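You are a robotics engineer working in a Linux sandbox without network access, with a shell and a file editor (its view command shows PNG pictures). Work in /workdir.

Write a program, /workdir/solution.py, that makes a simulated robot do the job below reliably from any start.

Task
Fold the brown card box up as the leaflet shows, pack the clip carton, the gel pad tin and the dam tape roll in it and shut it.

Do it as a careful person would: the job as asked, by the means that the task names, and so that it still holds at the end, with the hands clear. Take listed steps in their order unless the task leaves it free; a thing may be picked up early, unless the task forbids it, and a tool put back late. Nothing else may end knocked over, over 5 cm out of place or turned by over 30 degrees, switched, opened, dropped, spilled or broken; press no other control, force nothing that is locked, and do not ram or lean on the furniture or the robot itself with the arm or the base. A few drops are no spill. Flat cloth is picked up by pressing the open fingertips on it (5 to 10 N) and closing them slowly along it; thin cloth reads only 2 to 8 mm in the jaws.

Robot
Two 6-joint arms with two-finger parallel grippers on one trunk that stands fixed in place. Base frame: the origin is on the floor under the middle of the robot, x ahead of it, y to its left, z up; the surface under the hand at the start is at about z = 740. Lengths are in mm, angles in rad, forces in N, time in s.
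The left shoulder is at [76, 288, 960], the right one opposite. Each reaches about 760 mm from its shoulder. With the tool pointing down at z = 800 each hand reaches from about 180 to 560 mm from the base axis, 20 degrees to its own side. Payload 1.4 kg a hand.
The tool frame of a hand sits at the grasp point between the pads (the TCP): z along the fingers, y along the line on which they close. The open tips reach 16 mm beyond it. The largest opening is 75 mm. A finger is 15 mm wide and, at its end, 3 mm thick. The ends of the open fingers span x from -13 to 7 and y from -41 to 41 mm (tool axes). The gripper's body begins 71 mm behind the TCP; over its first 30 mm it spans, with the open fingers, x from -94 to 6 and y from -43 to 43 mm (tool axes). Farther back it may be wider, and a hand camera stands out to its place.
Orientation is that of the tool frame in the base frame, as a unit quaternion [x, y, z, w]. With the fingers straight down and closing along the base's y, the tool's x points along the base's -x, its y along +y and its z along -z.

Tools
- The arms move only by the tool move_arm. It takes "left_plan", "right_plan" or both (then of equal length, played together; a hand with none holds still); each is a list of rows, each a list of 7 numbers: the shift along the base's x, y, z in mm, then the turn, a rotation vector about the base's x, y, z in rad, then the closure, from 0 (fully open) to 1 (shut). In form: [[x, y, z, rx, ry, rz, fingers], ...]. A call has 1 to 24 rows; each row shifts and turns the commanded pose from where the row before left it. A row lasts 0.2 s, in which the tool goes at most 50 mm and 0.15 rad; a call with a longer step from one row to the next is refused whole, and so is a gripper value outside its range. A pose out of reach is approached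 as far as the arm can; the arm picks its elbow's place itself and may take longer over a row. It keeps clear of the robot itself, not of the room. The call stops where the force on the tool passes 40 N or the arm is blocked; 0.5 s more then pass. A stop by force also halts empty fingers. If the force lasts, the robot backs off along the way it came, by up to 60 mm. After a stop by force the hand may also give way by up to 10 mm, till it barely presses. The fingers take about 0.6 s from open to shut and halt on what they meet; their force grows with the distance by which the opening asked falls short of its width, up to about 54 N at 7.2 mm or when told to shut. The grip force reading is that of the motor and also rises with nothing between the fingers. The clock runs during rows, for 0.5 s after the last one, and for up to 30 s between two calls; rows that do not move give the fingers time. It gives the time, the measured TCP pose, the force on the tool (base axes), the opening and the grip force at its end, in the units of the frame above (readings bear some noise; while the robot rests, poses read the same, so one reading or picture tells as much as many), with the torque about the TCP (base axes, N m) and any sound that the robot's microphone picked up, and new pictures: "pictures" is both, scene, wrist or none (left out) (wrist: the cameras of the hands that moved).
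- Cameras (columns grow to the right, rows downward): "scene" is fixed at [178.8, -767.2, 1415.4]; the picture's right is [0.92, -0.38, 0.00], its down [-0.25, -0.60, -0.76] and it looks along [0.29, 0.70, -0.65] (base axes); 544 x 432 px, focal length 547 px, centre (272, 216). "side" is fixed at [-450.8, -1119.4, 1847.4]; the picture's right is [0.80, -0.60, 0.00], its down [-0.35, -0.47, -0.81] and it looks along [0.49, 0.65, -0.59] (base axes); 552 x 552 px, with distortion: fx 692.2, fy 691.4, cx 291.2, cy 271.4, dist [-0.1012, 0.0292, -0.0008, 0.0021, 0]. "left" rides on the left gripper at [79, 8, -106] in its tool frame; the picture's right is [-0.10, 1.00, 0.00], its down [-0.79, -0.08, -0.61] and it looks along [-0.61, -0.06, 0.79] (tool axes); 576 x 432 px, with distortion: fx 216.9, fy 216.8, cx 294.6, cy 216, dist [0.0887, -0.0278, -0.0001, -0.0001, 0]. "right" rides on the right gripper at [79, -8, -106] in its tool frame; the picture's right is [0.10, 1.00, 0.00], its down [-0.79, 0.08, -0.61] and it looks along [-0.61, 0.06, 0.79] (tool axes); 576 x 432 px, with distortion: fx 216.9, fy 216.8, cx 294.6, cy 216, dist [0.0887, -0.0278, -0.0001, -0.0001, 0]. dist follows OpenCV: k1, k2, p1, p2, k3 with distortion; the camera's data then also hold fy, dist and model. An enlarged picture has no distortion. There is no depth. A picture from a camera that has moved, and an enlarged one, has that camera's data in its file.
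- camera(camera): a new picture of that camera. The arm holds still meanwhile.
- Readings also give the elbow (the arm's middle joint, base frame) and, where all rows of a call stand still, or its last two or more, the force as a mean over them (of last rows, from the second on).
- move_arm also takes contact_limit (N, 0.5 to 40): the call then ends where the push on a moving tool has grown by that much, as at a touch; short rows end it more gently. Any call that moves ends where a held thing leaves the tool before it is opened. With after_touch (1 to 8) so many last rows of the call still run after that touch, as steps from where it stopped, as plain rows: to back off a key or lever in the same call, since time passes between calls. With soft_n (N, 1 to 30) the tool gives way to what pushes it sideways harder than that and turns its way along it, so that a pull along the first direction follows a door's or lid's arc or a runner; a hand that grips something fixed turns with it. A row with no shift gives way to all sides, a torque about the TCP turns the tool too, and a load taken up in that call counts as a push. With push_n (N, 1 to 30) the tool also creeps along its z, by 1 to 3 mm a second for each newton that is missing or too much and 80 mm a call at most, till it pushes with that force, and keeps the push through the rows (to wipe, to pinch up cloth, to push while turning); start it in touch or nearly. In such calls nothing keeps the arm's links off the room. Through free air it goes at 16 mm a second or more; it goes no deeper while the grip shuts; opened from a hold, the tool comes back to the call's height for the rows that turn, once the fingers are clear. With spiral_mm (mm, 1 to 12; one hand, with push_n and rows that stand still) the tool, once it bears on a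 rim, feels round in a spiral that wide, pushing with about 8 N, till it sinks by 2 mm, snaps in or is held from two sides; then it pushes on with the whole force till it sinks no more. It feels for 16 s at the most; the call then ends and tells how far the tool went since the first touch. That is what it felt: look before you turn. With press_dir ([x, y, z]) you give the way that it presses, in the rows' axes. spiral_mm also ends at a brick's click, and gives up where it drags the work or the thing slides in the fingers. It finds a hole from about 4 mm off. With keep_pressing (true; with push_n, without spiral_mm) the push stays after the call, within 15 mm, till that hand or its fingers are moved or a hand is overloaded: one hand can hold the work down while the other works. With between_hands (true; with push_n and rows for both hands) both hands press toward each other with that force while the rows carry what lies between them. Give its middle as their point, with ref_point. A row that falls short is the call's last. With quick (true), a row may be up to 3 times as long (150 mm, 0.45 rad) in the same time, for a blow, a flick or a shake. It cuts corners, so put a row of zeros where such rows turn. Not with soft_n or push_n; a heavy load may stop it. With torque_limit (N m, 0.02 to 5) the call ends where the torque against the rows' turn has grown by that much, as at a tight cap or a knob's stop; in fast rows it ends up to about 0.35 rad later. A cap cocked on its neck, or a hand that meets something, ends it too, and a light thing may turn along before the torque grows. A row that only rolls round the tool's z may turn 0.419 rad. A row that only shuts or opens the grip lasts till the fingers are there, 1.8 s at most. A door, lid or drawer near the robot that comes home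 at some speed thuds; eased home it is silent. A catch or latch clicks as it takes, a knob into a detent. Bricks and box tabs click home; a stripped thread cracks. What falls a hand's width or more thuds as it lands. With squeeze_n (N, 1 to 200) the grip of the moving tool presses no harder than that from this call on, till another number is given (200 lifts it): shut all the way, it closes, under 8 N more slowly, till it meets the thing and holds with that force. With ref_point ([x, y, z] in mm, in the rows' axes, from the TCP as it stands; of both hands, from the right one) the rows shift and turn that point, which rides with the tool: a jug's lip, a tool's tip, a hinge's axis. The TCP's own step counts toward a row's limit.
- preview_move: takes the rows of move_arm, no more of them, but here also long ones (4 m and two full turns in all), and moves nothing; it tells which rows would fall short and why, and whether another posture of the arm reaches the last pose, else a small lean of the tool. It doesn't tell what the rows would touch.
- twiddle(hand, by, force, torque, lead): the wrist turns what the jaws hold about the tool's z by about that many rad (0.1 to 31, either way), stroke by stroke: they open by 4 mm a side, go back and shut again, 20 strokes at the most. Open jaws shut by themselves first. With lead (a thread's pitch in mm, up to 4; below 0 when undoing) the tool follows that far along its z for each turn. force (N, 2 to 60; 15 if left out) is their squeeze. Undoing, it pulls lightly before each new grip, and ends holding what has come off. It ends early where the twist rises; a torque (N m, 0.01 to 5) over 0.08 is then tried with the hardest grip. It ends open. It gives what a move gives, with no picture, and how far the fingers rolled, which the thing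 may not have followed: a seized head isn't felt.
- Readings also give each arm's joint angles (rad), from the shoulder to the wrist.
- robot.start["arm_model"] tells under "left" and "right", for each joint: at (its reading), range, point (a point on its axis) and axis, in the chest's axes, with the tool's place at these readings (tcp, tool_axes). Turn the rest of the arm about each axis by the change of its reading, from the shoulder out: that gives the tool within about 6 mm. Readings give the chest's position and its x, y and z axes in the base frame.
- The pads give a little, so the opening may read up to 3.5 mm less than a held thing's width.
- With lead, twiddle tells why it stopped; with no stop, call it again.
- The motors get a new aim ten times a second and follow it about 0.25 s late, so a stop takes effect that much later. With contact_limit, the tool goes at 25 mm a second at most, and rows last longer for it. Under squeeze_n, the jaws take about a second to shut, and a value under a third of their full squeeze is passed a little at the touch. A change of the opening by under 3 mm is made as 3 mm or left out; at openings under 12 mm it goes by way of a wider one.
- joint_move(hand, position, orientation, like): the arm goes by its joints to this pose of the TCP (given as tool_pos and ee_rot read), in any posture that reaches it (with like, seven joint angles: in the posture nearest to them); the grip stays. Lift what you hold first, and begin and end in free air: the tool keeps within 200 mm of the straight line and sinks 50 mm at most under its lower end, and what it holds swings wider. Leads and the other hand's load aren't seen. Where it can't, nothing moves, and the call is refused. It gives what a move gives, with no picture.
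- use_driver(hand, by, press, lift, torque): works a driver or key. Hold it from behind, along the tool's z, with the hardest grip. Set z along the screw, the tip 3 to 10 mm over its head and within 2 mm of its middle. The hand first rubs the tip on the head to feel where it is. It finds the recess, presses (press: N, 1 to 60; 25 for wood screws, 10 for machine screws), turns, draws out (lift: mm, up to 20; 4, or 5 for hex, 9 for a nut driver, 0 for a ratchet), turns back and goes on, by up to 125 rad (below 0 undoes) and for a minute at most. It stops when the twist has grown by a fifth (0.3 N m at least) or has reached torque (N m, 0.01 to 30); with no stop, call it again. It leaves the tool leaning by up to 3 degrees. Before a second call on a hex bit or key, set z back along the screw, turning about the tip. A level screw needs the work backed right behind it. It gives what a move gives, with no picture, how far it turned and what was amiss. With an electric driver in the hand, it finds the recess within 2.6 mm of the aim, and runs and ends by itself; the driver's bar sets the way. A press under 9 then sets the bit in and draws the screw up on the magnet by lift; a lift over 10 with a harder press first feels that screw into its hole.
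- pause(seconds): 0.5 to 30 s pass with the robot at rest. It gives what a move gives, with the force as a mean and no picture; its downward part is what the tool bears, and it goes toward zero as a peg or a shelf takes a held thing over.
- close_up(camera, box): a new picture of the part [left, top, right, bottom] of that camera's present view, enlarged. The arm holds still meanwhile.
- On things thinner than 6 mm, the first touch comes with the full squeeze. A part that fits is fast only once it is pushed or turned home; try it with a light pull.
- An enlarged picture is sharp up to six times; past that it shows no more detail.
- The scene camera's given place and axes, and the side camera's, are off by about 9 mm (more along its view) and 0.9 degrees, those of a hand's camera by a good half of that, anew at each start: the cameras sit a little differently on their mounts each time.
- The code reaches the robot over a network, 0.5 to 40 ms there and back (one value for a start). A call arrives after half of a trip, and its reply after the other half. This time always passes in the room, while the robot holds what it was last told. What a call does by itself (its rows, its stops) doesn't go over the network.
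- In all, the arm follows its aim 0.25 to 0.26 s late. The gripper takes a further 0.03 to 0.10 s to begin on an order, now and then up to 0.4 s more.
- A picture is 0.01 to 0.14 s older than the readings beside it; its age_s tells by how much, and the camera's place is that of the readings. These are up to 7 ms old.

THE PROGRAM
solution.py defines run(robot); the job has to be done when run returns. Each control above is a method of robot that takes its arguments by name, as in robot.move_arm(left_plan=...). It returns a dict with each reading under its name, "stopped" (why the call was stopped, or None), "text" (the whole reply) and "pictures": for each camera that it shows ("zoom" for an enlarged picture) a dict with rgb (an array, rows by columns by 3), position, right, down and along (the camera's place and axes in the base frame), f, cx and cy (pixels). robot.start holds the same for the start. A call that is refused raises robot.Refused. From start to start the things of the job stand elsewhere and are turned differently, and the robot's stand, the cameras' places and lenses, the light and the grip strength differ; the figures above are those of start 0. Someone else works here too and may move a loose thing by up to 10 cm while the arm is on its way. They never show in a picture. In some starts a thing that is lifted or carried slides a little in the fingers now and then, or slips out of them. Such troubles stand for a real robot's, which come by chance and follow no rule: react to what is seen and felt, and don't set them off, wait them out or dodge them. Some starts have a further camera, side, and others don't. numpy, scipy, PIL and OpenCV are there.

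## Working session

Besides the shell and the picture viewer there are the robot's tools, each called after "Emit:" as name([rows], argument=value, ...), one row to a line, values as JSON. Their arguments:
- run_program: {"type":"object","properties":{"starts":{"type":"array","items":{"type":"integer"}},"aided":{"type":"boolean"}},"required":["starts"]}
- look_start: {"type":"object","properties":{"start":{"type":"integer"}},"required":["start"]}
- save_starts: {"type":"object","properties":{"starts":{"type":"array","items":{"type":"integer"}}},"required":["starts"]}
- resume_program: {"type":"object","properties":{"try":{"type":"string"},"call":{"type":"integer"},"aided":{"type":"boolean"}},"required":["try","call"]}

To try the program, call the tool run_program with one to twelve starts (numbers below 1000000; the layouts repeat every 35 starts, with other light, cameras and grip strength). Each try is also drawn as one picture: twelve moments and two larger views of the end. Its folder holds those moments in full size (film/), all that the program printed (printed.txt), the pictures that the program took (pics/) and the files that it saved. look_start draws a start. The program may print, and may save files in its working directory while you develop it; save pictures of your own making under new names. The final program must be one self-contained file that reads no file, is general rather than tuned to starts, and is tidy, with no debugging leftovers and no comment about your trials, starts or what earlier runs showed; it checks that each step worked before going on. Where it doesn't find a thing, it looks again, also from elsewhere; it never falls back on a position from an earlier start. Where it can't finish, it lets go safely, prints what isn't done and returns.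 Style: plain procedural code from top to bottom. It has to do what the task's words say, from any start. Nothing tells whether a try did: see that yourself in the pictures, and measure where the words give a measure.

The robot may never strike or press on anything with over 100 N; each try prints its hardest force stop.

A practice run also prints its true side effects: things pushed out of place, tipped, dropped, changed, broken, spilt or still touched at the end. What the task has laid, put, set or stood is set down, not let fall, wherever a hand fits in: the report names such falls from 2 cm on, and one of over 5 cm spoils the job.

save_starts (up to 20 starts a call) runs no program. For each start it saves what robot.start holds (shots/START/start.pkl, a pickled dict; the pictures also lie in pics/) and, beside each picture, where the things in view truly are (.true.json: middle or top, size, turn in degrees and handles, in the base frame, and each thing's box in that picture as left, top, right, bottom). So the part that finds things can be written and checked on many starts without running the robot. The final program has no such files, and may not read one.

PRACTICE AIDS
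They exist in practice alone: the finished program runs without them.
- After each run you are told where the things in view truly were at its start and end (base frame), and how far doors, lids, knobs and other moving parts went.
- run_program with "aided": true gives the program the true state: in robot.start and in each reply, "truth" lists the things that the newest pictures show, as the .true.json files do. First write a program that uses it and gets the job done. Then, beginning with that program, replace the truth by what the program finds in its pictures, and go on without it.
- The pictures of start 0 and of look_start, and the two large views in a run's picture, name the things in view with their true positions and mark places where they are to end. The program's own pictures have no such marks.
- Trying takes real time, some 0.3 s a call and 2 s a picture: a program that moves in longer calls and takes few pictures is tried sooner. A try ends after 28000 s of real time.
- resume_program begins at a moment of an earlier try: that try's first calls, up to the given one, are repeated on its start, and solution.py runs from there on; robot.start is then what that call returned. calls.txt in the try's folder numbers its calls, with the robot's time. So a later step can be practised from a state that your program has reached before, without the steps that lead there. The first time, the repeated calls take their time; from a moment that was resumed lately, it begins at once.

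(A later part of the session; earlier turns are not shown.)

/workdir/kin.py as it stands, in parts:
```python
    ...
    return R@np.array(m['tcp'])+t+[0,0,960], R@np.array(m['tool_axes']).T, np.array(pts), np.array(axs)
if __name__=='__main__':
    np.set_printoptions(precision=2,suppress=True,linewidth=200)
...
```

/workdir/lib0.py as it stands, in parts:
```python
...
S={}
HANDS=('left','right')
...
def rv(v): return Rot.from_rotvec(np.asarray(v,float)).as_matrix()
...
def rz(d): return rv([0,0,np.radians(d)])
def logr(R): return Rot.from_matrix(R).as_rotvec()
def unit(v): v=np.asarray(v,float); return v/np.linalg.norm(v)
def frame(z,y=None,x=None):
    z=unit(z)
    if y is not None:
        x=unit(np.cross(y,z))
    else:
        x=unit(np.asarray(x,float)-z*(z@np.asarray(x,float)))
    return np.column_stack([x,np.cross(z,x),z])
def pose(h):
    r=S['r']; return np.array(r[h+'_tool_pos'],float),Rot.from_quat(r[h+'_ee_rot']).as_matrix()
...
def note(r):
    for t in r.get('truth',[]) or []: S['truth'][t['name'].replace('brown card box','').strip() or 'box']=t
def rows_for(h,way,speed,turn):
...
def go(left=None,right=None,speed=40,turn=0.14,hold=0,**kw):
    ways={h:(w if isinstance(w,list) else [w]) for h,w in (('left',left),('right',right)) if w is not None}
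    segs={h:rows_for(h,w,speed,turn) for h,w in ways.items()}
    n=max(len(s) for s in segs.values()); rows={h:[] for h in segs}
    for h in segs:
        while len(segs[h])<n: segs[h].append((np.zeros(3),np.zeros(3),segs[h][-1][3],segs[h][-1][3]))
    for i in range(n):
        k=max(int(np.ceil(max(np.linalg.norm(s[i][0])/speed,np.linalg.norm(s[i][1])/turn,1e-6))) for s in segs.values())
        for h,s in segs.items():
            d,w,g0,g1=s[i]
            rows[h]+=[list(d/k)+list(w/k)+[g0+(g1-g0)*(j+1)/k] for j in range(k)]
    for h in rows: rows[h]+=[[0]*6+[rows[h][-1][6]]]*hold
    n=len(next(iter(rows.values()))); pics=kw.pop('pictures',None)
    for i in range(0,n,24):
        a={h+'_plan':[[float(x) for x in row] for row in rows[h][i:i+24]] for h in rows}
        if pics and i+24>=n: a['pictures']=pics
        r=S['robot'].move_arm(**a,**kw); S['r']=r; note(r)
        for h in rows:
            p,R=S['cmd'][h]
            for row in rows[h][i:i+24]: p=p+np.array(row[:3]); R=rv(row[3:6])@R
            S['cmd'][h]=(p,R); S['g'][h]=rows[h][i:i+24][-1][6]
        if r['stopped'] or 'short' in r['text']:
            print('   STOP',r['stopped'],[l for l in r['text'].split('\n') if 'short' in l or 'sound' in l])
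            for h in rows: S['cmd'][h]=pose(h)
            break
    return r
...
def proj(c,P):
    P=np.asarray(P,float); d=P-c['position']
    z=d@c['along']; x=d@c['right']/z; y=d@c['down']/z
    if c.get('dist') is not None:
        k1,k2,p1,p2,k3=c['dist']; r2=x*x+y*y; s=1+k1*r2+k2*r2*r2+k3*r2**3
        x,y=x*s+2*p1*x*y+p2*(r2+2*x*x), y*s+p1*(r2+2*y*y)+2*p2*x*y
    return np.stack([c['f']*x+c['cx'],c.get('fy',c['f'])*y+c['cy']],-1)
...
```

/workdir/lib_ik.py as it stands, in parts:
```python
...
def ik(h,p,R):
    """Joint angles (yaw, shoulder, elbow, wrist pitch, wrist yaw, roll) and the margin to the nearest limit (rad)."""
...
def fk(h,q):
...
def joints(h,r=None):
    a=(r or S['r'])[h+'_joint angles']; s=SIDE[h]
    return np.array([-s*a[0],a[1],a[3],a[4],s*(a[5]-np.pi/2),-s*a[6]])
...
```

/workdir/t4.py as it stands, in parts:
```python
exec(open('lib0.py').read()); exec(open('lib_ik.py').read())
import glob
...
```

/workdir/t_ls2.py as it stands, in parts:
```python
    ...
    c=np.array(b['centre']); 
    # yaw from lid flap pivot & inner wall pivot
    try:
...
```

View /workdir/pics/s.png

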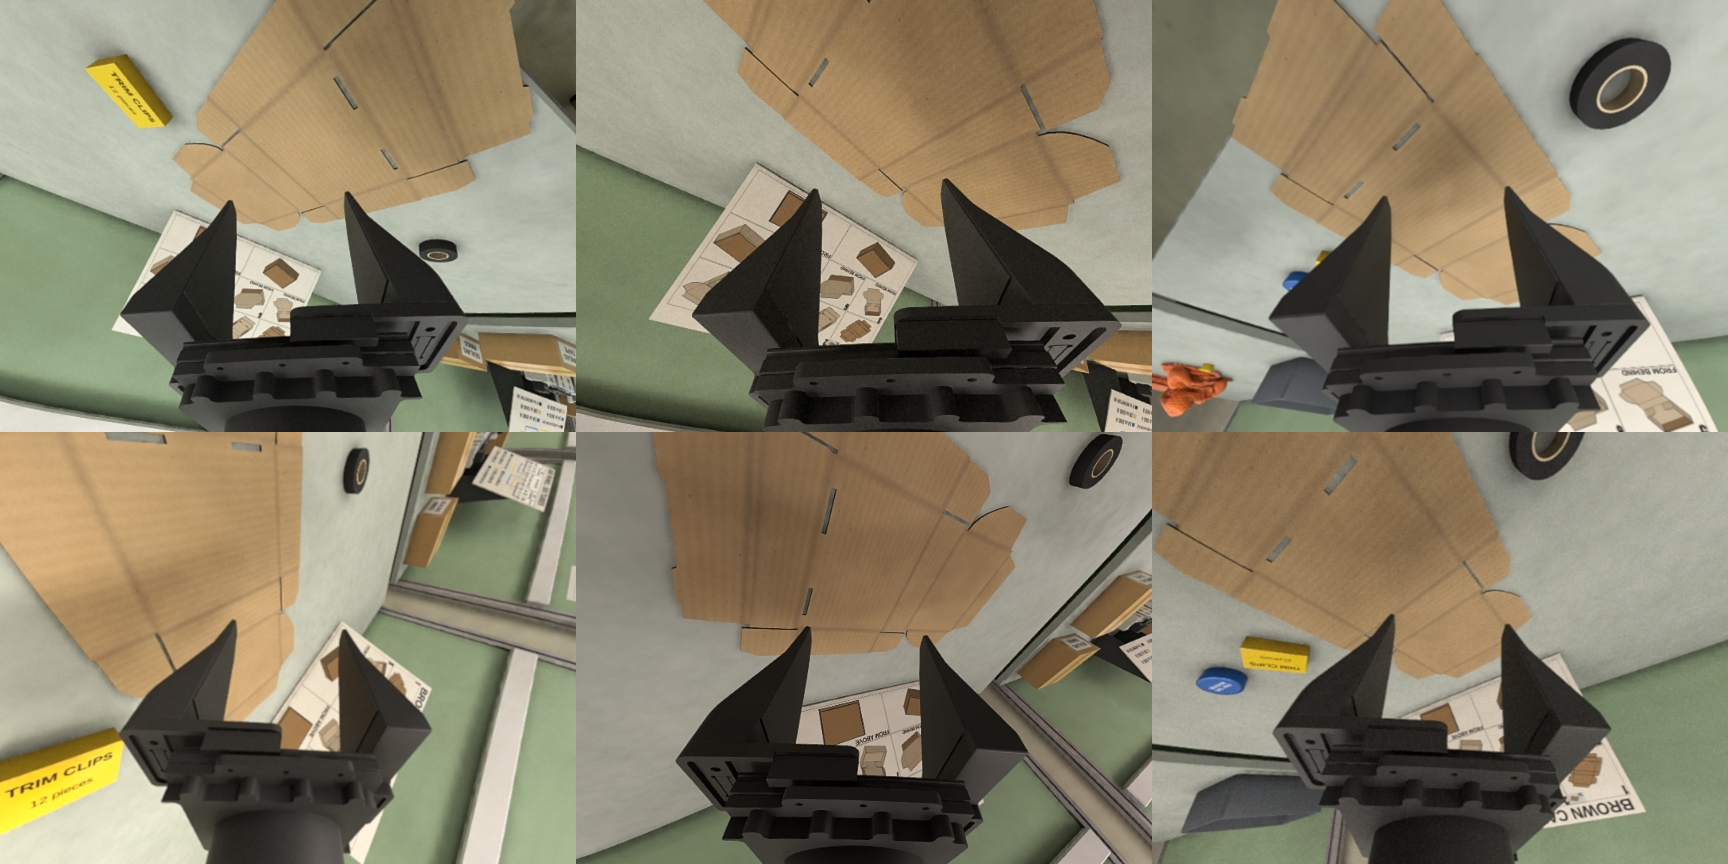

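```bash
cd /workdir; cat > lib_box.py <<'EOF'
# ---- the blank: panels in flat coordinates (X to the right side, Y to the lid, z = 0 in the middle of the card)
def mirror(poly): return [(-x,y) for x,y in poly[::-1]]
def whole(half): return half+mirror(half)
HALF=1.5
PANELS={'base':(None,None,None,whole([(86.5,-69),(86.5,69)]))}
for s,n in ((1,'right'),(-1,'left')):
    m=(lambda p:p) if s>0 else mirror
    PANELS[n+' side']=('base',(86.5*s,0),(0,-s),m([(86.5,-66.8),(90,-66.8),(136,-66.8),(136,66.8),(90,66.8),(86.5,66.8)]))
    PANELS[n+' front ear']=(n+' side',(0,-65.6),(-1,0),m([(90,-65.6),(90,-125.5),(124.5,-125.5),(134,-105.5),(134,-65.6)]))
    PANELS[n+' back ear']=(n+' side',(0,65.7),(1,0),m([(90,65.7),(134,65.7),(134,102.5),(124.5,123),(90,123)]))
PANELS['front wall']=('base',(0,-69),(-1,0),whole([(88,-118),(88,-69)]))
PANELS['wall top']=('front wall',(0,-118),(-1,0),whole([(84.3,-125),(84.3,-118)]))
PANELS['inner wall']=('wall top',(0,-125),(-1,0),whole([(31,-172.2),(31,-175.2),(65,-175.2),(65,-172.2),(81,-172.2),(81,-125)]))
PANELS['back wall']=('base',(0,69),(1,0),whole([(86.7,69),(86.7,118.3)]))
PANELS['lid']=('back wall',(0,118.3),(1,0),whole([(82.7,118.3),(82.7,246.2)]))
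for s,n in ((1,'right'),(-1,'left')):
    m=(lambda p:p) if s>0 else mirror
    PANELS[n+' lid wing']=('lid',(82*s,0),(0,-s),m([(82,125.5),(89,127),(99,133),(108,144),(117,159),(123.5,170.5),(123.5,225),(82,240.9)]))
PANELS['lid flap']=('lid',(0,246.2),(1,0),whole([(77,246.2),(65.5,288)]))
NAMES=list(PANELS)
SLOTS=[[(29.3,-65.2),(29.3,-60.3),(66,-60.3),(66,-65.2)]]; SLOTS.append(mirror(SLOTS[0]))
def inside(poly,x,y):
    poly=np.asarray(poly,float); out=np.zeros(np.shape(x),bool)
    for (x0,y0),(x1,y1) in zip(poly,np.roll(poly,-1,0)):
        if y0!=y1: out^=((y0>y)!=(y1>y))&(x<x0+(y-y0)*(x1-x0)/(y1-y0))
    return out
def outline(step=4):
    out=[]
    for i,n in enumerate(NAMES):
        for poly in [PANELS[n][3]]+(SLOTS if n=='base' else []):
            poly=np.array(poly,float)
            for a,b in zip(poly,np.roll(poly,-1,0)):
                L=np.linalg.norm(b-a); k=int(L/step)
                if k<1: continue
                t=(b-a)/L
                for u in (np.arange(k)+.5)/k: out.append([i,*(a+(b-a)*u),t[1],-t[0]])
    out=np.array(out); q=out[:,1:3]+out[:,3:5]*.6
    crease=np.any([inside(PANELS[n][3],*q.T)&(out[:,0]!=i) for i,n in enumerate(NAMES)],0)
    return out[:,0].astype(int),out[:,1:3],out[:,3:5],crease
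E_PANEL,E_XY,E_OUT,E_CREASE=outline()
def frames(box):
    """Rotation and shift of each panel, from flat coordinates to the base frame."""
    Rs=np.zeros((len(NAMES),3,3)); ts=np.zeros((len(NAMES),3)); Rs[0]=box['R']; ts[0]=box['p']
    for i,n in enumerate(NAMES[1:],1):
        par,pt,ax,_=PANELS[n]; j=NAMES.index(par); a=np.radians(box['a'][i]); c,s=np.cos(a),np.sin(a)
        Q=np.array([[1,0,0],[0,c,-s*ax[0]],[0,s*ax[0],c]]) if ax[0] else np.array([[c,0,s*ax[1]],[0,1,0],[-s*ax[1],0,c]])
        pt=np.array([*pt,0.]); Rs[i]=Rs[j]@Q; ts[i]=ts[j]+Rs[j]@(pt-Q@pt)
    return Rs,ts
def blank(x,y,yaw): return dict(p=np.array([x,y,741.5]),R=rz(yaw),a=np.zeros(len(NAMES)))
EOF
cat > t6.py <<'EOF'
import pickle,sys
exec(open('lib0.py').read()); exec(open('lib_ik.py').read()); exec(open('lib_box.py').read())
from scipy.ndimage import map_coordinates
from scipy.optimize import least_squares
def truebox(T):
    P=[];Q=[]
    for t in T:
        n=t['name'].replace('brown card box','').strip() or 'base'
        if n in PANELS and 'pivot' in t and n.split()[-1] in ('side','wall','lid','flap','top'):
            P.append(PANELS[n][1]); Q.append(t['pivot'][:2])
        if n=='base': P.append((0,0)); Q.append(t['centre'][:2]); y0=t['yaw']; c0=t['centre']
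    P=np.array(P,float);Q=np.array(Q,float)
    r=least_squares(lambda v:((P@rz(v[2])[:2,:2].T)+v[:2]-Q).ravel(),[c0[0],c0[1],y0]); return r.x
def moved(c,v):
    d=dict(c); A=np.column_stack([c['right'],c['down'],c['along']]); A=rv(v[3:6])@A
    d['position']=c['position']+v[:3]; d['right'],d['down'],d['along']=A.T; return d
def fitcam(c,box,dbg=None):
    Rs,ts=frames(box); k=~E_CREASE
    P=np.column_stack([E_XY[k],np.full(k.sum(),1.5)])@Rs[0].T+ts[0]; N=np.column_stack([E_OUT[k],np.zeros(k.sum())])@Rs[0].T; T=np.cross(Rs[0][:,2],N)
    im=c['rgb'].astype(np.float32); card=cv2.GaussianBlur(im[...,0]-im[...,2],(0,0),.7); dark=cv2.dilate(cv2.morphologyEx((im.max(2)<75).astype(np.uint8),cv2.MORPH_OPEN,np.ones((5,5))),np.ones((7,7)))
    v=np.zeros(6)
    for rng in (22,14,8,5,3,3):
        cc=moved(c,v); uv=proj(cc,P); t=proj(cc,P+T)-uv; t/=np.linalg.norm(t,axis=1)[:,None]; n=np.column_stack([t[:,1],-t[:,0]]); n*=np.sign(((proj(cc,P+N)-uv)*n).sum(1))[:,None]
        d=P-cc['position']; ok=(d@cc['along']>0.5*np.linalg.norm(d,axis=1))&(uv[:,0]>5)&(uv[:,0]<570)&(uv[:,1]>5)&(uv[:,1]<426)
        s=np.arange(-rng-1,rng+1.01,.5); q=uv[:,None]+n[:,None]*s[:,None]-.5
        pr=map_coordinates(card,[q[...,1],q[...,0]],order=1,mode='nearest'); g=pr[:,:-4]-pr[:,4:]; s=s[2:-2]
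        g=g*(1-map_coordinates(dark,[q[...,1],q[...,0]],order=0,mode='nearest')[:,2:-2])
        j=np.clip((g*np.exp(-.5*(s/rng)**2)).argmax(1),1,len(s)-2); i=np.arange(len(j)); a,b,e=g[i,j-1],g[i,j],g[i,j+1]
        off=s[j]+np.clip(.25*(a-e)/np.minimum(a-2*b+e,-1e-6),-.5,.5); ok&=(b>15)&(a>0)&(e>0)
        tg=(uv+n*off[:,None])[ok]
        r=least_squares(lambda v:np.r_[((proj(moved(c,v),P[ok])-tg)*n[ok]).sum(1),v[:3]/30,v[3:]/.2],v,loss='cauchy',f_scale=rng/6,x_scale=[1,1,1,.005,.005,.005]); v=r.x
    if dbg is not None:
        o=cv2.resize(c['rgb'],None,fx=2,fy=2,interpolation=cv2.INTER_CUBIC)
        for u in proj(moved(c,v),P[ok]): o[int(u[1]*2),int(u[0]*2)]=(255,0,0); o[int(u[1]*2),int(u[0]*2)-1]=(255,0,0)
        dbg.append(o)
    return v,ok.sum(),np.median(abs(r.fun[:-6])),np.mean(abs(r.fun[:-6])<.7)
if __name__=='__main__':
  D={}; dbg=[]
  np.set_printoptions(precision=2)
  for st in (7,15,21):
    start,out=pickle.load(open(f'runs/019_start{st}/d.pkl','rb'))
    T={t['name']:t for _,r in out for t in r['truth']}
    b=truebox(T.values()); box=blank(*b); print(st,b); D[st]=[]
    for h,r in out[1:]:
        c=r['pictures'][h]; v,n,e,f=fitcam(c,box,dbg)
        S['r']=r; p,R=pose(h); q=joints(h,r)
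        tipv=v[:3]+(rv(v[3:])-np.eye(3))@(p+R@[0,0,16]-c['position'])
        print(h[0],q,'cam',v[:3],np.degrees(v[3:]),'tip',tipv,n,round(e,2),round(f,2))
        D[st].append((h,q,p,R,{k:c[k] for k in ('position','right','down','along')},v,f))
  pickle.dump(D,open('cal.pkl','wb'))
  cv2.imwrite('pics/s.png',dbg[1][:,:,::-1])
EOF
python t6.py
```

```text
7 [ 429.06   86.76 -108.16]
l [-0.25  0.16  2.44  0.03 -0.59 -0.54] cam [-7.83  3.42 -1.47] [-0.3  -2.19  0.54] tip [-4.64  4.11  3.15] 344 0.19 0.88
l [-0.68  0.28  1.89  0.66  0.23 -1.26] cam [-9.04 -3.13  1.71] [-1.79 -1.81  0.71] tip [-6.82 -4.39  4.08] 363 0.16 0.94
l [-0.72  0.46  1.65  1.    0.25 -0.61] cam [-8.01 -1.94 -2.02] [-1.42 -1.99  1.19] tip [-4.48 -2.37  1.47] 326 0.13 0.9
l [-0.42  0.27  2.14  0.16 -0.24 -1.32] cam [-11.99  -1.15   2.69] [-0.99 -2.    0.17] tip [-8.52 -2.56  6.44] 351 0.18 0.92
l [-0.6   1.07  0.67  1.26  0.04 -1.35] cam [-7.22 -1.73  2.14] [-1.68 -1.89  0.93] tip [-4.18 -3.73  3.59] 276 0.17 0.98
l [-0.27  0.1   2.4   0.07 -0.65 -0.68] cam [-9.61  2.   -0.73] [-0.45 -1.98  0.26] tip [-7.04  1.99  3.66] 315 0.17 0.89
l [-0.16  0.59  1.94  0.56 -0.71 -0.57] cam [-11.14   2.01  -1.92] [ 0.1  -2.35  0.24] tip [-6.31  2.5   0.87] 194 0.2 0.88
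l [-0.52  0.35  2.58 -0.65 -0.31 -1.46] cam [-11.63   0.36   3.46] [-1.23 -1.86  0.17] tip [-9.07 -0.92  7.96] 320 0.19 0.9
l [-0.55  0.83  1.18  1.09  0.14 -0.25] cam [-7.02  1.69 -2.08] [-1.13 -2.09  1.13] tip [-2.53  1.27  1.61] 241 0.12 0.98
l [-0.27  0.53  2.14  0.1  -0.67 -1.17] cam [-12.57   1.02   1.09] [-0.47 -2.11  0.09] tip [-8.34  0.22  4.45] 270 0.21 0.94
l [-0.41  0.21  2.32 -0.1  -0.28 -0.22] cam [-5.81  2.84  0.67] [-0.71 -1.93  0.75] tip [-3.58  3.95  5.63] 302 0.14 0.94
l [-0.42  0.6   1.72  0.68 -0.42 -1.01] cam [-11.39   0.2   -0.09] [-0.65 -2.21  0.31] tip [-6.39 -0.87  2.82] 263 0.22 0.89
r [ 0.26  0.61  1.59  0.64  0.83 -0.33] cam [ -4.45 -17.6   -1.18] [ 0.64 -4.97  2.38] tip [ -7.07 -15.04   4.86] 336 0.18 0.95
r [0.51 0.55 2.02 0.08 0.36 1.64] cam [-18.96  -1.78  13.98] [ 0.02 -4.02  3.1 ] tip [-10.94   2.45  19.4 ] 318 0.16 0.91
r [ 0.43  0.64  1.82 -0.04  0.61  1.16] cam [-20.65  -8.46   5.11] [-0.33 -4.69  2.49] tip [-17.3   -4.35  13.3 ] 213 0.1 1.0
r [0.5  0.45 1.72 0.66 0.38 0.5 ] cam [-13.85 -10.36   5.38] [ 0.76 -3.63  3.18] tip [-11.76  -4.36  11.71] 288 0.1 0.96
r [ 0.56  0.83  1.21  1.21  0.09 -0.08] cam [-5.87 -9.3   7.7 ] [ 2.15 -2.    3.43] tip [-4.92 -2.19 11.24] 168 0.2 0.9
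r [0.52 0.76 1.61 0.21 0.39 1.35] cam [-19.43  -6.2    7.95] [-0.18 -3.94  2.91] tip [-13.86  -1.64  14.47] 171 0.09 0.96
r [ 0.18  0.28  2.29 -0.13  0.75 -0.38] cam [ -5.34 -15.64   0.24] [-0.78 -4.93  2.48] tip [-10.53 -12.64   4.58] 335 0.14 0.94
r [0.2  0.48 2.03 0.4  0.72 0.06] cam [-11.53 -14.91   1.02] [ 0.54 -4.94  2.71] tip [-10.69 -10.59   8.74] 318 0.12 0.97
r [ 0.88  0.85  1.    1.12 -0.45  0.41] cam [-16.55  -2.23   6.85] [-0.25 -0.26  3.6 ] tip [-17.74   4.55   7.26] 311 0.14 0.95
r [ 0.06  0.83  1.52  0.72  0.84 -0.33] cam [ -7.91 -17.58  -1.31] [ 0.42 -5.13  2.35] tip [ -8.34 -14.43   5.62] 281 0.09 0.94
r [0.68 0.72 1.55 0.64 0.15 1.54] cam [-17.19   1.17  12.9 ] [ 0.87 -2.77  3.75] tip [-10.12   7.69  16.07] 281 0.21 0.85
r [ 0.32  0.52  2.34 -0.17  0.71  1.43] cam [-20.21  -5.83  11.18] [ 0.28 -5.06  2.54] tip [-12.07  -2.09  17.76] 276 0.11 0.92
15 [395.7   35.3  -13.18]
l [-0.26  0.15  2.43  0.04 -0.59 -0.54] cam [ 5.59 -8.55  4.8 ] [-0.76 -1.58  1.89] tip [ 9.64 -5.73  8.78] 242 0.15 0.94
l [-0.69  0.28  1.88  0.66  0.24 -1.26] cam [ 9.98 -6.2   2.32] [-2.27 -2.36  2.14] tip [11.99 -5.28  5.47] 285 0.15 0.86
l [-0.72  0.46  1.65  1.    0.26 -0.61] cam [  4.33 -12.99  -8.85] [-1.94 -2.71  2.47] tip [  9.   -11.98  -4.07] 358 0.17 0.91
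l [-0.42  0.28  2.15  0.16 -0.24 -1.32] cam [ 7.38 -2.55  3.43] [-1.43 -1.88  1.7 ] tip [10.6  -1.83  6.93] 236 0.15 0.89
l [-0.27  0.1   2.4   0.08 -0.65 -0.67] cam [ 4.78 -8.89  5.71] [-0.83 -1.32  1.49] tip [ 8.1  -6.98  9.27] 231 0.14 0.97
l [-0.17  0.59  1.94  0.56 -0.71 -0.58] cam [ 4.66 -8.37 -2.52] [ 0.27 -1.56  1.55] tip [ 9.35 -5.92 -0.88] 277 0.16 0.88
l [-0.52  0.35  2.59 -0.66 -0.3  -1.46] cam [ 7.15 -1.57  8.43] [-1.79 -1.34  1.65] tip [ 9.64 -0.43 12.06] 188 0.14 0.96
l [-0.75  0.22  2.33 -0.12 -0.08 -0.52] cam [  1.62 -15.73   5.37] [-2.11 -1.23  2.08] tip [  5.23 -12.98  10.66] 217 0.18 0.92
l [-0.55  0.83  1.17  1.09  0.14 -0.25] cam [ -0.34 -14.64 -10.13] [-1.36 -2.93  2.3 ] tip [  6.12 -13.6   -4.99] 218 0.16 0.94
l [-0.27  0.53  2.14  0.09 -0.68 -1.17] cam [ 5.72 -4.78 -0.3 ] [-0.32 -1.32  1.59] tip [ 9.55 -3.17  1.81] 232 0.18 0.9
l [-0.41  0.21  2.33 -0.11 -0.28 -0.21] cam [  1.45 -13.25   6.7 ] [-1.55 -1.56  2.05] tip [ 5.18 -9.94 12.04] 206 0.13 0.9
l [-0.41  0.6   1.72  0.67 -0.42 -1.  ] cam [ 5.62 -7.14 -4.58] [-0.48 -1.94  1.9 ] tip [10.57 -5.89 -2.03] 264 0.18 0.94
r [ 0.81  0.47  1.74  0.67 -0.38  1.29] cam [-7.4   5.04 -5.27] [ 0.36 -1.18  0.54] tip [-5.43  6.65 -3.07] 214 0.11 0.92
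r [0.51 0.56 2.01 0.09 0.37 1.64] cam [-7.47  6.07  1.1 ] [ 0.04 -1.73  0.49] tip [-3.74  6.81  3.44] 227 0.17 0.95
r [0.5  0.45 1.72 0.66 0.37 0.51] cam [-7.69  1.56 -3.48] [-0.12 -1.47  0.06] tip [-5.25  1.45 -1.32] 337 0.14 0.96
r [ 0.56  0.83  1.21  1.22  0.08 -0.08] cam [-7.13 -1.43 -4.22] [ 0.45 -1.75  0.1 ] tip [-3.29 -0.35 -2.47] 393 0.18 0.9
r [0.52 0.58 1.64 0.79 0.15 1.69] cam [-4.57  5.34 -0.74] [ 0.34 -1.5   0.31] tip [-0.85  6.37  0.19] 271 0.17 0.92
r [0.2  0.47 2.02 0.41 0.72 0.04] cam [-7.71  0.8  -2.92] [-0.32 -1.8   0.39] tip [-6.24  0.96 -0.95] 354 0.11 0.94
r [0.68 0.71 1.56 0.64 0.15 1.54] cam [-5.47  5.99 -1.83] [ 0.2  -1.42  0.21] tip [-2.23  6.69 -0.13] 295 0.2 0.94
r [ 0.32  0.51  2.35 -0.18  0.71  1.44] cam [-7.37  4.71  2.57] [-0.1  -1.77  0.24] tip [-3.87  4.81  4.75] 330 0.15 0.9
r [0.66 0.37 1.94 0.43 0.36 1.56] cam [-8.01  6.79  0.26] [ 0.09 -1.6   0.31] tip [-4.51  7.38  2.26] 330 0.15 0.95
r [0.5  1.04 1.   0.94 0.5  0.91] cam [-9.28  3.33 -3.56] [ 0.13 -1.77  0.39] tip [-5.7   4.06 -1.46] 198 0.23 0.94
r [ 0.62  0.64  1.45  0.84 -0.03  0.47] cam [-7.38  1.83 -4.65] [ 0.08 -1.2   0.11] tip [-5.3   2.16 -2.49] 284 0.13 0.93
r [ 0.53  0.2   2.37 -0.18  0.57 -0.07] cam [-6.34 -0.42 -3.73] [-0.24 -1.69  0.08] tip [-5.99 -0.41 -2.3 ] 316 0.11 0.98
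21 [ 438.66 -102.74  -85.36]
l [-0.25  0.16  2.44  0.02 -0.59 -0.54] cam [ 2.9   2.02 -8.87] [ 3.84 -3.03 -2.18] tip [ 3.93  2.44 -7.64] 310 0.11 0.95
l [-0.71  0.94  0.97  1.12 -0.11 -0.23] cam [ 5.37  3.16 -3.71] [ 2.67 -2.21 -4.35] tip [ 5.1   3.32 -3.96] 315 0.13 0.91
l [-0.49  0.48  1.9   0.22 -0.7  -0.79] cam [ -0.25  -1.56 -13.66] [ 2.83 -3.93 -2.28] tip [  1.46  -1.23 -12.1 ] 260 0.11 0.96
l [-0.26  0.1   2.4   0.08 -0.65 -0.67] cam [  1.34  -0.16 -10.48] [ 3.7  -3.06 -2.25] tip [ 2.29 -0.03 -9.09] 333 0.1 0.95
l [-0.17  0.59  1.94  0.56 -0.71 -0.58] cam [-3.42 -0.74 -9.7 ] [ 2.71 -3.04 -3.85] tip [-1.69 -0.02 -9.05] 267 0.12 0.96
l [-0.52  0.35  2.6  -0.67 -0.3  -1.46] cam [ -0.47  -0.81 -12.06] [ 4.39 -2.8  -1.48] tip [ 2.73  1.97 -7.85] 311 0.14 0.89
l [-0.75  0.22  2.33 -0.13 -0.08 -0.52] cam [ 6.27  4.9  -5.67] [ 4.16 -3.14 -1.96] tip [ 6.14  4.23 -4.87] 306 0.14 0.93
l [-0.27  0.53  2.14  0.09 -0.68 -1.17] cam [ -5.44  -3.1  -11.53] [ 3.29 -3.09 -3.03] tip [-1.51 -0.75 -9.66] 234 0.1 0.97
l [-0.62  0.19  2.43 -0.4  -0.42 -0.23] cam [ 8.03  1.8  -4.62] [ 3.59 -3.78 -0.68] tip [ 7.19  1.2  -5.75] 334 0.15 0.96
l [-0.41  0.21  2.33 -0.1  -0.28 -0.21] cam [ 5.5   2.33 -3.5 ] [ 4.16 -2.65 -2.14] tip [ 4.41  0.91 -3.87] 318 0.11 0.97
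l [-0.42  0.6   1.72  0.66 -0.42 -1.01] cam [-5.69  1.28 -9.24] [ 2.95 -2.45 -4.35] tip [-1.69  2.62 -7.28] 290 0.15 0.96
l [-0.88  0.6   1.52  0.77  0.39 -0.3 ] cam [6.29 4.54 1.2 ] [ 4.19 -1.34 -3.71] tip [5.78 3.49 1.01] 304 0.14 0.9
r [0.52 0.56 2.01 0.08 0.35 1.64] cam [ -4.44 -10.49   6.64] [ 1.26 -0.03  0.22] tip [-4.39 -7.42  6.87] 148 0.22 0.84
r [0.36 0.79 1.41 0.81 0.32 0.89] cam [-2.25 -6.43  6.1 ] [ 1.24  0.06 -0.12] tip [-2.35 -3.83  6.34] 171 0.15 0.95
r [ 0.58  0.66  1.3   0.94 -0.16  1.22] cam [-3.92 -4.04  5.79] [ 1.22  0.64 -0.05] tip [-5.07 -2.01  3.8 ] 273 0.16 0.96
r [0.5  0.45 1.71 0.66 0.39 0.51] cam [-2.27 -6.13  3.47] [0.8  0.24 0.17] tip [-2.88 -4.51  4.07] 281 0.19 0.91
r [ 0.56  0.84  1.2   1.23  0.08 -0.08] cam [ 2.31 -3.12  2.84] [ 1.06  0.03 -0.92] tip [ 3.12 -1.4   3.85] 309 0.17 0.92
r [0.21 0.33 2.11 0.44 0.16 1.41] cam [-5.89 -4.53  8.09] [ 1.46 -0.2   0.22] tip [-5.29 -1.1   7.25] 270 0.17 0.94
r [0.53 0.56 1.65 0.81 0.16 1.7 ] cam [-1.74 -5.51  7.61] [ 1.23  0.14 -0.35] tip [-2.32 -2.88  6.6 ] 286 0.23 0.92
r [ 0.61  0.33  1.93  0.56 -0.3   0.41] cam [-3.36 -3.33  4.93] [ 1.15  0.64 -0.17] tip [-4.22 -2.05  3.86] 265 0.16 0.93
r [0.2  0.47 2.03 0.4  0.72 0.05] cam [-1.42 -8.16  3.  ] [ 1.01 -0.3   0.07] tip [-1.18 -6.86  5.22] 254 0.15 0.93
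r [ 0.64  0.77  1.36  0.86 -0.16  1.5 ] cam [-2.71 -4.23  6.71] [ 1.31  0.53 -0.24] tip [-3.95 -2.12  4.62] 258 0.18 0.94
r [ 0.72  0.44  1.66  0.77 -0.42  1.41] cam [-5.39 -1.81  4.93] [ 1.12  0.73 -0.12] tip [-6.46 -0.58  2.31] 311 0.17 0.94
r [ 0.07  0.82  1.52  0.72  0.85 -0.32] cam [ 0.25 -8.44  2.4 ] [ 0.98 -0.4  -0.06] tip [ 0.74 -7.64  4.92] 225 0.1 0.99
```

```bash
cd /workdir; cat > t7.py <<'EOF'
import pickle,sys
exec(open('lib0.py').read()); exec(open('lib_ik.py').read())
from scipy.optimize import least_squares
np.set_printoptions(precision=2)
D=pickle.load(open('cal.pkl','rb'))
def grav(h,q):
    p,R,P,A=fk(h,q)
    ms=[(1.47,(P[1]+P[2])/2,1),(0.98,(P[2]+P[3])/2,2),(0.46,(P[3]+P[4])/2,3),(0.36,P[4]+R@[0,0,20],4),(0.75,p+R@[-35,0,-100],5)]
    return np.array([sum(m*9.81*np.cross(c-P[j],[0,0,-1])@A[j]/1000 for m,c,k in ms if k>=j) for j in range(6)])
def resid(v,rows,use):
    out=[]; prev=None
    for h,q,p,R,c,e,f in rows:
        q=ik(h,p,R)[0]
        g=grav(h,q); dq=v[:6]+use[0]*v[12:18]*g+use[1]*v[18:24]*np.tanh(g/.02)+(0 if prev is None else use[2]*v[24:30]*np.sign(q-prev)); prev=q
        p1,R1=fk(h,q+dq)[:2]; p1=p1+use[3]*v[30:33]
        A=np.column_stack([c['right'],c['down'],c['along']]); ct=R.T@(c['position']-p); At=R.T@A
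        cp=p1+R1@(ct+v[6:9]); Ap=R1@rv(v[9:12])@At
        out.append(np.r_[cp-(c['position']+e[:3]),np.degrees(logr(Ap@(rv(e[3:])@A).T))*3])
    return np.array(out)
sig=np.r_[[.05]*6,[5]*3,[.01]*3,[.01]*6,[.02]*6,[.01]*6,[3]*3]
for use in ((0,0,0,0),(1,0,0,0),(0,1,0,0),(0,0,1,0),(0,0,0,1),(1,1,1,1)):
  print(use)
  for st in D:
    for h in HANDS:
        rows=[d for d in D[st] if d[0]==h]
        r=least_squares(lambda v:np.r_[resid(v,rows,use).ravel(),.4*v/sig],np.zeros(33),x_scale=sig); e=resid(r.x,rows,use)
        print(st,h[0],'rms',e.std(0),'q',np.degrees(r.x[:6]),'cam',r.x[6:9],np.degrees(r.x[9:12]),*[np.degrees(r.x[12+6*i:18+6*i]) for i in range(3) if use[i] and sum(use)==1])
EOF
python t7.py
```

```text
(0, 0, 0, 0)
7 l rms [1.13 1.61 1.9  0.56 0.79 0.8 ] q [-0.47 -1.29  2.03 -3.36  0.4  -0.73] cam [ 5.17  4.06 -4.63] [-0.18  0.16 -0.24]
7 r rms [0.91 1.09 1.41 0.66 0.86 0.55] q [ 0.43 -0.84  1.87 -3.04 -0.09 -3.38] cam [ 11.23   2.45 -15.66] [-0.16 -0.31 -0.2 ]
15 l rms [1.46 1.17 1.77 0.63 0.54 0.61] q [-0.5  -1.44  2.14 -3.47  0.71 -2.48] cam [-6.41 -6.19  2.73] [-0.05 -0.11  0.02]
15 r rms [0.87 0.99 1.1  0.62 0.56 0.65] q [ 0.46 -0.66  1.41 -2.07 -0.69 -0.12] cam [ 6.01  1.43 -0.14] [ 0.02 -0.02  0.01]
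21 l rms [0.96 1.   0.94 0.49 0.57 0.4 ] q [-0.85 -0.16 -0.05  0.5   2.6   3.94] cam [-1.66 -0.54  4.05] [-0.51 -0.05  0.23]
21 r rms [0.74 0.7  0.72 0.32 0.48 0.48] q [-0.4  -0.46  1.29 -1.35  1.13  0.01] cam [-0.46 -2.04 -7.65] [ 0.12  0.22 -0.03]
(1, 0, 0, 0)
7 l rms [0.97 1.64 1.26 0.77 0.5  0.72] q [-0.48 -2.79  2.03 -3.34  0.39 -0.82] cam [ 5.07  4.63 -3.6 ] [-0.16  0.35 -0.26] [0.   0.13 0.01 0.43 0.98 1.41]
7 r rms [0.77 1.02 1.02 0.77 0.51 0.59] q [ 0.43 -2.29  1.88 -2.96  0.16 -3.38] cam [ 11.15   2.24 -15.08] [-0.19 -0.33 -0.15] [0.   0.13 0.01 0.12 1.22 0.65]
15 l rms [1.26 1.24 0.97 0.83 0.63 0.63] q [-0.52 -2.96  1.99 -3.25  0.72 -2.47] cam [-6.11 -5.52  3.19] [ 0.01 -0.1  -0.05] [ 0.    0.18 -0.    0.25  0.44  1.26]
15 r rms [0.78 1.02 0.58 0.63 0.47 0.66] q [ 0.42 -1.62  0.95 -2.08 -0.63 -0.16] cam [6.15 1.48 0.39] [-0.02  0.01  0.03] [-0.    0.09  0.1   0.4   0.54  0.39]
21 l rms [0.8  0.92 1.04 0.42 0.5  0.4 ] q [-0.84 -0.59  0.14  0.38  2.65  3.96] cam [-1.23 -0.31  4.5 ] [-0.46  0.01  0.2 ] [ 0.    0.04 -0.07  0.53  0.06  0.2 ]
21 r rms [0.57 0.76 0.4  0.27 0.3  0.47] q [-0.4  -0.77 -0.16 -1.49  1.09 -0.03] cam [-0.49 -1.62 -7.81] [0.05 0.28 0.04] [0.   0.03 0.32 0.32 0.19 0.12]
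(0, 1, 0, 0)
7 l rms [0.93 1.46 2.01 0.62 0.5  0.47] q [-0.41 -1.17  1.68 -3.07  0.28 -1.03] cam [ 5.28  3.91 -3.86] [-0.09  0.07 -0.21] [-0.   -0.19  0.27  0.05  0.16  0.57]
7 r rms [0.83 1.02 1.34 0.87 0.65 0.57] q [ 0.39 -0.79  1.57 -2.98  0.14 -3.26] cam [ 11.35   2.44 -14.99] [-0.17 -0.32 -0.19] [ 0.   -0.13  0.25  0.16  0.26  0.28]
15 l rms [1.28 1.22 1.82 0.55 0.27 0.43] q [-0.46 -1.29  1.86 -3.01  0.55 -2.78] cam [-6.59 -6.3   3.29] [-0.04 -0.23  0.08] [-0.   -0.21  0.3  -0.33  0.14  0.43]
15 r rms [0.82 0.98 1.14 0.59 0.38 0.52] q [ 0.42 -0.63  1.17 -2.03 -0.6   0.16] cam [6.12 1.54 0.45] [-0.07 -0.01 -0.  ] [ 0.   -0.1   0.19  0.2   0.16  0.5 ]
21 l rms [0.97 0.99 0.95 0.51 0.48 0.41] q [-0.85 -0.15 -0.04 -0.14  2.53  3.94] cam [-1.66 -0.52  4.11] [-0.53 -0.04  0.23] [ 0.   -0.02 -0.01  0.64  0.07 -0.01]
21 r rms [0.71 0.75 0.67 0.3  0.4  0.41] q [-0.42 -0.41  1.05 -1.38  1.07  0.09] cam [-0.27 -2.01 -7.35] [ 0.04  0.26 -0.04] [-0.   -0.07  0.17  0.2   0.    0.17]
(0, 0, 1, 0)
7 l rms [0.82 1.48 1.33 0.71 0.84 0.6 ] q [-0.48 -1.08  1.74 -3.3   0.44 -0.74] cam [ 6.05  4.65 -5.91] [-0.15  0.18 -0.24] [-0.13  0.03 -0.34 -0.35 -0.13 -0.33]
7 r rms [0.8  1.1  1.34 0.64 0.79 0.66] q [ 0.45 -0.85  1.93 -3.11 -0.07 -3.37] cam [ 11.04   2.43 -15.71] [-0.11 -0.34 -0.18] [ 0.02 -0.01 -0.06  0.06 -0.12 -0.07]
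15 l rms [1.18 1.14 1.47 0.79 0.63 0.51] q [-0.47 -1.29  1.85 -3.27  0.76 -2.4 ] cam [-5.64 -5.66  2.17] [ 0.01 -0.08  0.  ] [-0.05  0.08 -0.19 -0.27 -0.02 -0.29]
15 r rms [0.86 1.   0.68 0.67 0.63 0.63] q [ 0.43 -0.71  1.45 -2.08 -0.71 -0.14] cam [6.18 1.52 0.01] [0.03 0.01 0.01] [ 0.    0.1  -0.09 -0.13 -0.01 -0.02]
21 l rms [0.9  0.76 0.6  0.46 0.52 0.47] q [-0.9   0.15 -0.21  0.38  2.6   3.98] cam [-1.37 -0.81  2.97] [-0.49 -0.12  0.18] [-0.16 -0.1   0.08  0.12 -0.02 -0.02]
21 r rms [0.77 0.55 0.68 0.31 0.41 0.31] q [-0.36 -0.3   1.25 -1.45  1.15  0.03] cam [-0.38 -2.24 -8.57] [ 0.11  0.18 -0.04] [-0.1  -0.07 -0.08 -0.05 -0.04 -0.06]
(0, 0, 0, 1)
7 l rms [0.65 0.76 0.49 0.44 0.37 0.58] q [ 0.22 -0.08  0.4  -3.17  0.24 -0.38] cam [ 3.05  3.6  -2.19] [-0.38  0.45 -0.09]
7 r rms [0.59 0.73 0.6  0.42 0.55 0.51] q [-0.14  0.62 -0.19 -2.38  0.17 -3.79] cam [  9.92   1.98 -13.55] [-0.08 -0.2  -0.24]
15 l rms [0.73 0.59 0.69 0.48 0.28 0.51] q [-0.06 -0.12  0.26 -2.95  0.56 -2.2 ] cam [-7.87 -6.54  5.63] [-0.13  0.    0.08]
15 r rms [0.81 0.6  0.54 0.51 0.42 0.68] q [ 0.08  0.39  0.25 -1.91 -0.63 -0.33] cam [5.56 1.46 0.79] [ 0.03  0.04 -0.12]
21 l rms [0.51 0.66 0.7  0.36 0.45 0.45] q [-0.69  0.09  0.61 -0.15  2.63  4.23] cam [-0.77  0.01  2.42] [-0.35 -0.16  0.14]
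21 r rms [0.73 0.69 0.64 0.31 0.51 0.48] q [-0.33 -0.21  1.03 -1.35  1.13  0.07] cam [-0.49 -1.95 -7.14] [ 0.14  0.21 -0.03]
(1, 1, 1, 1)
7 l rms [0.49 0.62 0.38 0.32 0.2  0.31] q [ 0.13 -0.11  0.07 -2.88  0.2  -0.56] cam [ 3.63  3.73 -2.45] [-0.25  0.33 -0.11]
7 r rms [0.44 0.69 0.55 0.35 0.17 0.49] q [-0.2  -0.5   0.05 -2.25  0.27 -3.76] cam [ 10.02   1.87 -13.88] [-0.17 -0.17 -0.23]
15 l rms [0.45 0.4  0.4  0.26 0.27 0.28] q [-0.19 -0.41  0.02 -2.84  0.55 -2.46] cam [-7.44 -6.33  5.77] [-0.   -0.09  0.09]
15 r rms [0.62 0.59 0.47 0.32 0.36 0.5 ] q [-0.04  0.41 -0.64 -2.02 -0.59 -0.18] cam [5.69 1.4  1.05] [-0.04  0.08 -0.09]
21 l rms [0.4  0.51 0.37 0.35 0.22 0.34] q [-0.73 -0.07  0.14 -0.95  2.5   4.13] cam [-0.93  0.15  2.83] [-0.37 -0.29  0.13]
21 r rms [0.43 0.54 0.38 0.28 0.24 0.25] q [-0.31  0.45 -1.01 -1.66  1.11 -0.03] cam [-0.59 -1.67 -8.58] [0.01 0.21 0.04]
```

```bash
cd /workdir; cat > t8.py <<'EOF'
import pickle,sys
exec(open('lib0.py').read()); exec(open('lib_ik.py').read())
np.set_printoptions(precision=2)
def ray(c,uv):
    x,y=((np.asarray(uv,float)-[c['cx'],c['cy']])/[c['f'],c.get('fy',c['f'])]).T
    if c.get('dist') is not None:
        k1,k2,p1,p2,k3=c['dist']; x0,y0=x,y
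        for _ in range(8):
            r2=x*x+y*y; s=1+k1*r2+k2*r2*r2+k3*r2**3
            x,y=(x0-2*p1*x*y-p2*(r2+2*x*x))/s,(y0-p1*(r2+2*y*y)-2*p2*x*y)/s
    return np.multiply.outer(x,c['right'])+np.multiply.outer(y,c['down'])+c['along']
def toolcam(h,r):
    c=dict(r['pictures'][h]); S['r']=r; p,R=pose(h)
    c['position']=R.T@(c['position']-p)
    for k in ('right','down','along'): c[k]=R.T@c[k]
    return c
def tips(c,gray):
    out=[]
    for s in (-1,1):
        u,v=proj(c,[3,38.5*s,16]); d=unit(proj(c,[3,38.5*s,16])-proj(c,[0,40*s,-10]))
        u0,v0=int(u)-30,int(v)-30; g=cv2.resize(gray[v0:v0+75,u0:u0+60],None,fx=4,fy=4,interpolation=cv2.INTER_CUBIC)
        lo=np.percentile(g,5); m=(g<lo+30).astype(np.uint8); n,lab=cv2.connectedComponents(m); b=lab[-1][lab[-1]>0]
        if not len(b): return None
        y,x=np.nonzero(lab==np.bincount(b).argmax()); k=(x*d[0]+y*d[1]).argmax(); x0,y0=x[k],y[k]
        hi=np.percentile(g[max(0,y0-24):y0+12,max(0,x0-20):x0+20],65)
        n,lab=cv2.connectedComponents((g<(lo+hi)/2+3).astype(np.uint8)); y,x=np.nonzero(lab==lab[y0,x0]); t=x*d[0]+y*d[1]; k=t>t.max()-12
        q=np.array([x[k].mean(),y[k].mean()]); q=q+d*(t.max()-q@d)
        out.append((q+.5)/4+[u0,v0])
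    return np.array(out)
if __name__=='__main__':
  out={h:[] for h in HANDS}; ims=[]
  for st in range(23):
    r=pickle.load(open(f'shots/{st}/start.pkl','rb'))
    for h in HANDS:
        c=toolcam(h,r); gray=c['rgb'].astype(np.float32).mean(2); t=tips(c,gray)
        a,b=ray(c,t); o=c['position']
        # points on the two rays with equal z, 77 mm apart
        b=b*a[2]/b[2]; k=77/np.linalg.norm(a-b); mid=o+k*(a+b)/2
        out[h].append(np.r_[mid,unit(b-a)[0]*57.3]); 
        if st<6:
            for u,v in t:
                z=cv2.resize(c['rgb'][int(v)-12:int(v)+18,int(u)-15:int(u)+15],None,fx=6,fy=6,interpolation=cv2.INTER_CUBIC); cv2.circle(z,(int((u-int(u)+15)*6),int((v-int(v)+12)*6)),2,(255,0,0),-1); ims.append(z)
  for h in HANDS:
    a=np.array(out[h]); print(h,c['position'],'mean',a.mean(0),'med',np.median(a,0),'sd',a.std(0)); print(a.T.round(1))
  cv2.imwrite('pics/s.png',np.vstack([np.hstack(ims[i:i+8]) for i in (0,8,16)])[:,:,::-1])
EOF
python t8.py
```

```text
left [  79.77   -7.39 -107.48] mean [ 4.55 -0.84 16.78  0.16] med [ 5.24 -0.11 16.49  0.22] sd [4.73 5.21 7.7  1.46]
[[  4.4   7.5   1.6   3.3  -0.2   0.4   2.5   2.7   5.2   6.6   5.4   9.9   8.7   0.3   3.   15.2  -1.8   6.3   7.6  10.8   6.8  -8.2   6.7]
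 [  2.1   0.5  -7.2   5.   -0.1   4.3   0.3  -4.9   9.2   4.9   1.   -0.7  -4.8  -0.5  -0.6   6.  -13.6   2.5  -4.6  -5.3  -3.8  -9.4   0.4]
 [ 17.3  17.9  27.7  19.3  17.1  14.7   7.2  17.1  12.3   7.9  16.5  11.   20.6  23.   12.4   9.7  38.2  15.1  11.2   9.4  17.3  33.7   9.5]
 [ -0.1   0.5  -0.    0.2  -0.   -0.2   0.2  -0.4   0.1   0.4   0.7   0.3   0.1   0.2   0.7  -0.5   4.9   0.3  -0.4   0.7   0.5  -4.7   0.3]]
right [  79.77   -7.39 -107.48] mean [ 6.56 -1.38 12.74 -1.35] med [ 5.58 -1.4  13.17 -0.11] sd [7.66 3.26 7.33 3.59]
[[  1.2  12.    8.7   4.6  23.8  20.4  -0.8  -7.9   0.2   3.    7.5  -1.    1.7   1.3  22.1   0.3   5.    6.1  15.4   6.4   6.5   5.6   8.9]
 [  2.3  -0.8   3.1  -1.4  -2.3  -8.3  -2.4  -0.4  -6.4  -3.4  -2.   -2.4   1.2  -1.7  -9.   -1.8  -3.7   3.9   0.3   2.7  -0.7   1.5  -0. ]
 [ 20.6   8.1   8.3  13.2   2.7   2.1  14.   33.3  11.    6.7  14.3  17.3   8.3  10.2   2.4  13.2  15.6  21.2   2.8  15.   20.6  20.   12.2]
 [ -0.4  -0.4  -0.6   0.   -8.6 -12.3  -0.5   1.1   0.2   0.5  -0.1  -0.5   0.1   0.3 -10.3   0.4   0.4  -0.4  -0.2  -1.1   1.   -0.1   0.5]]
```

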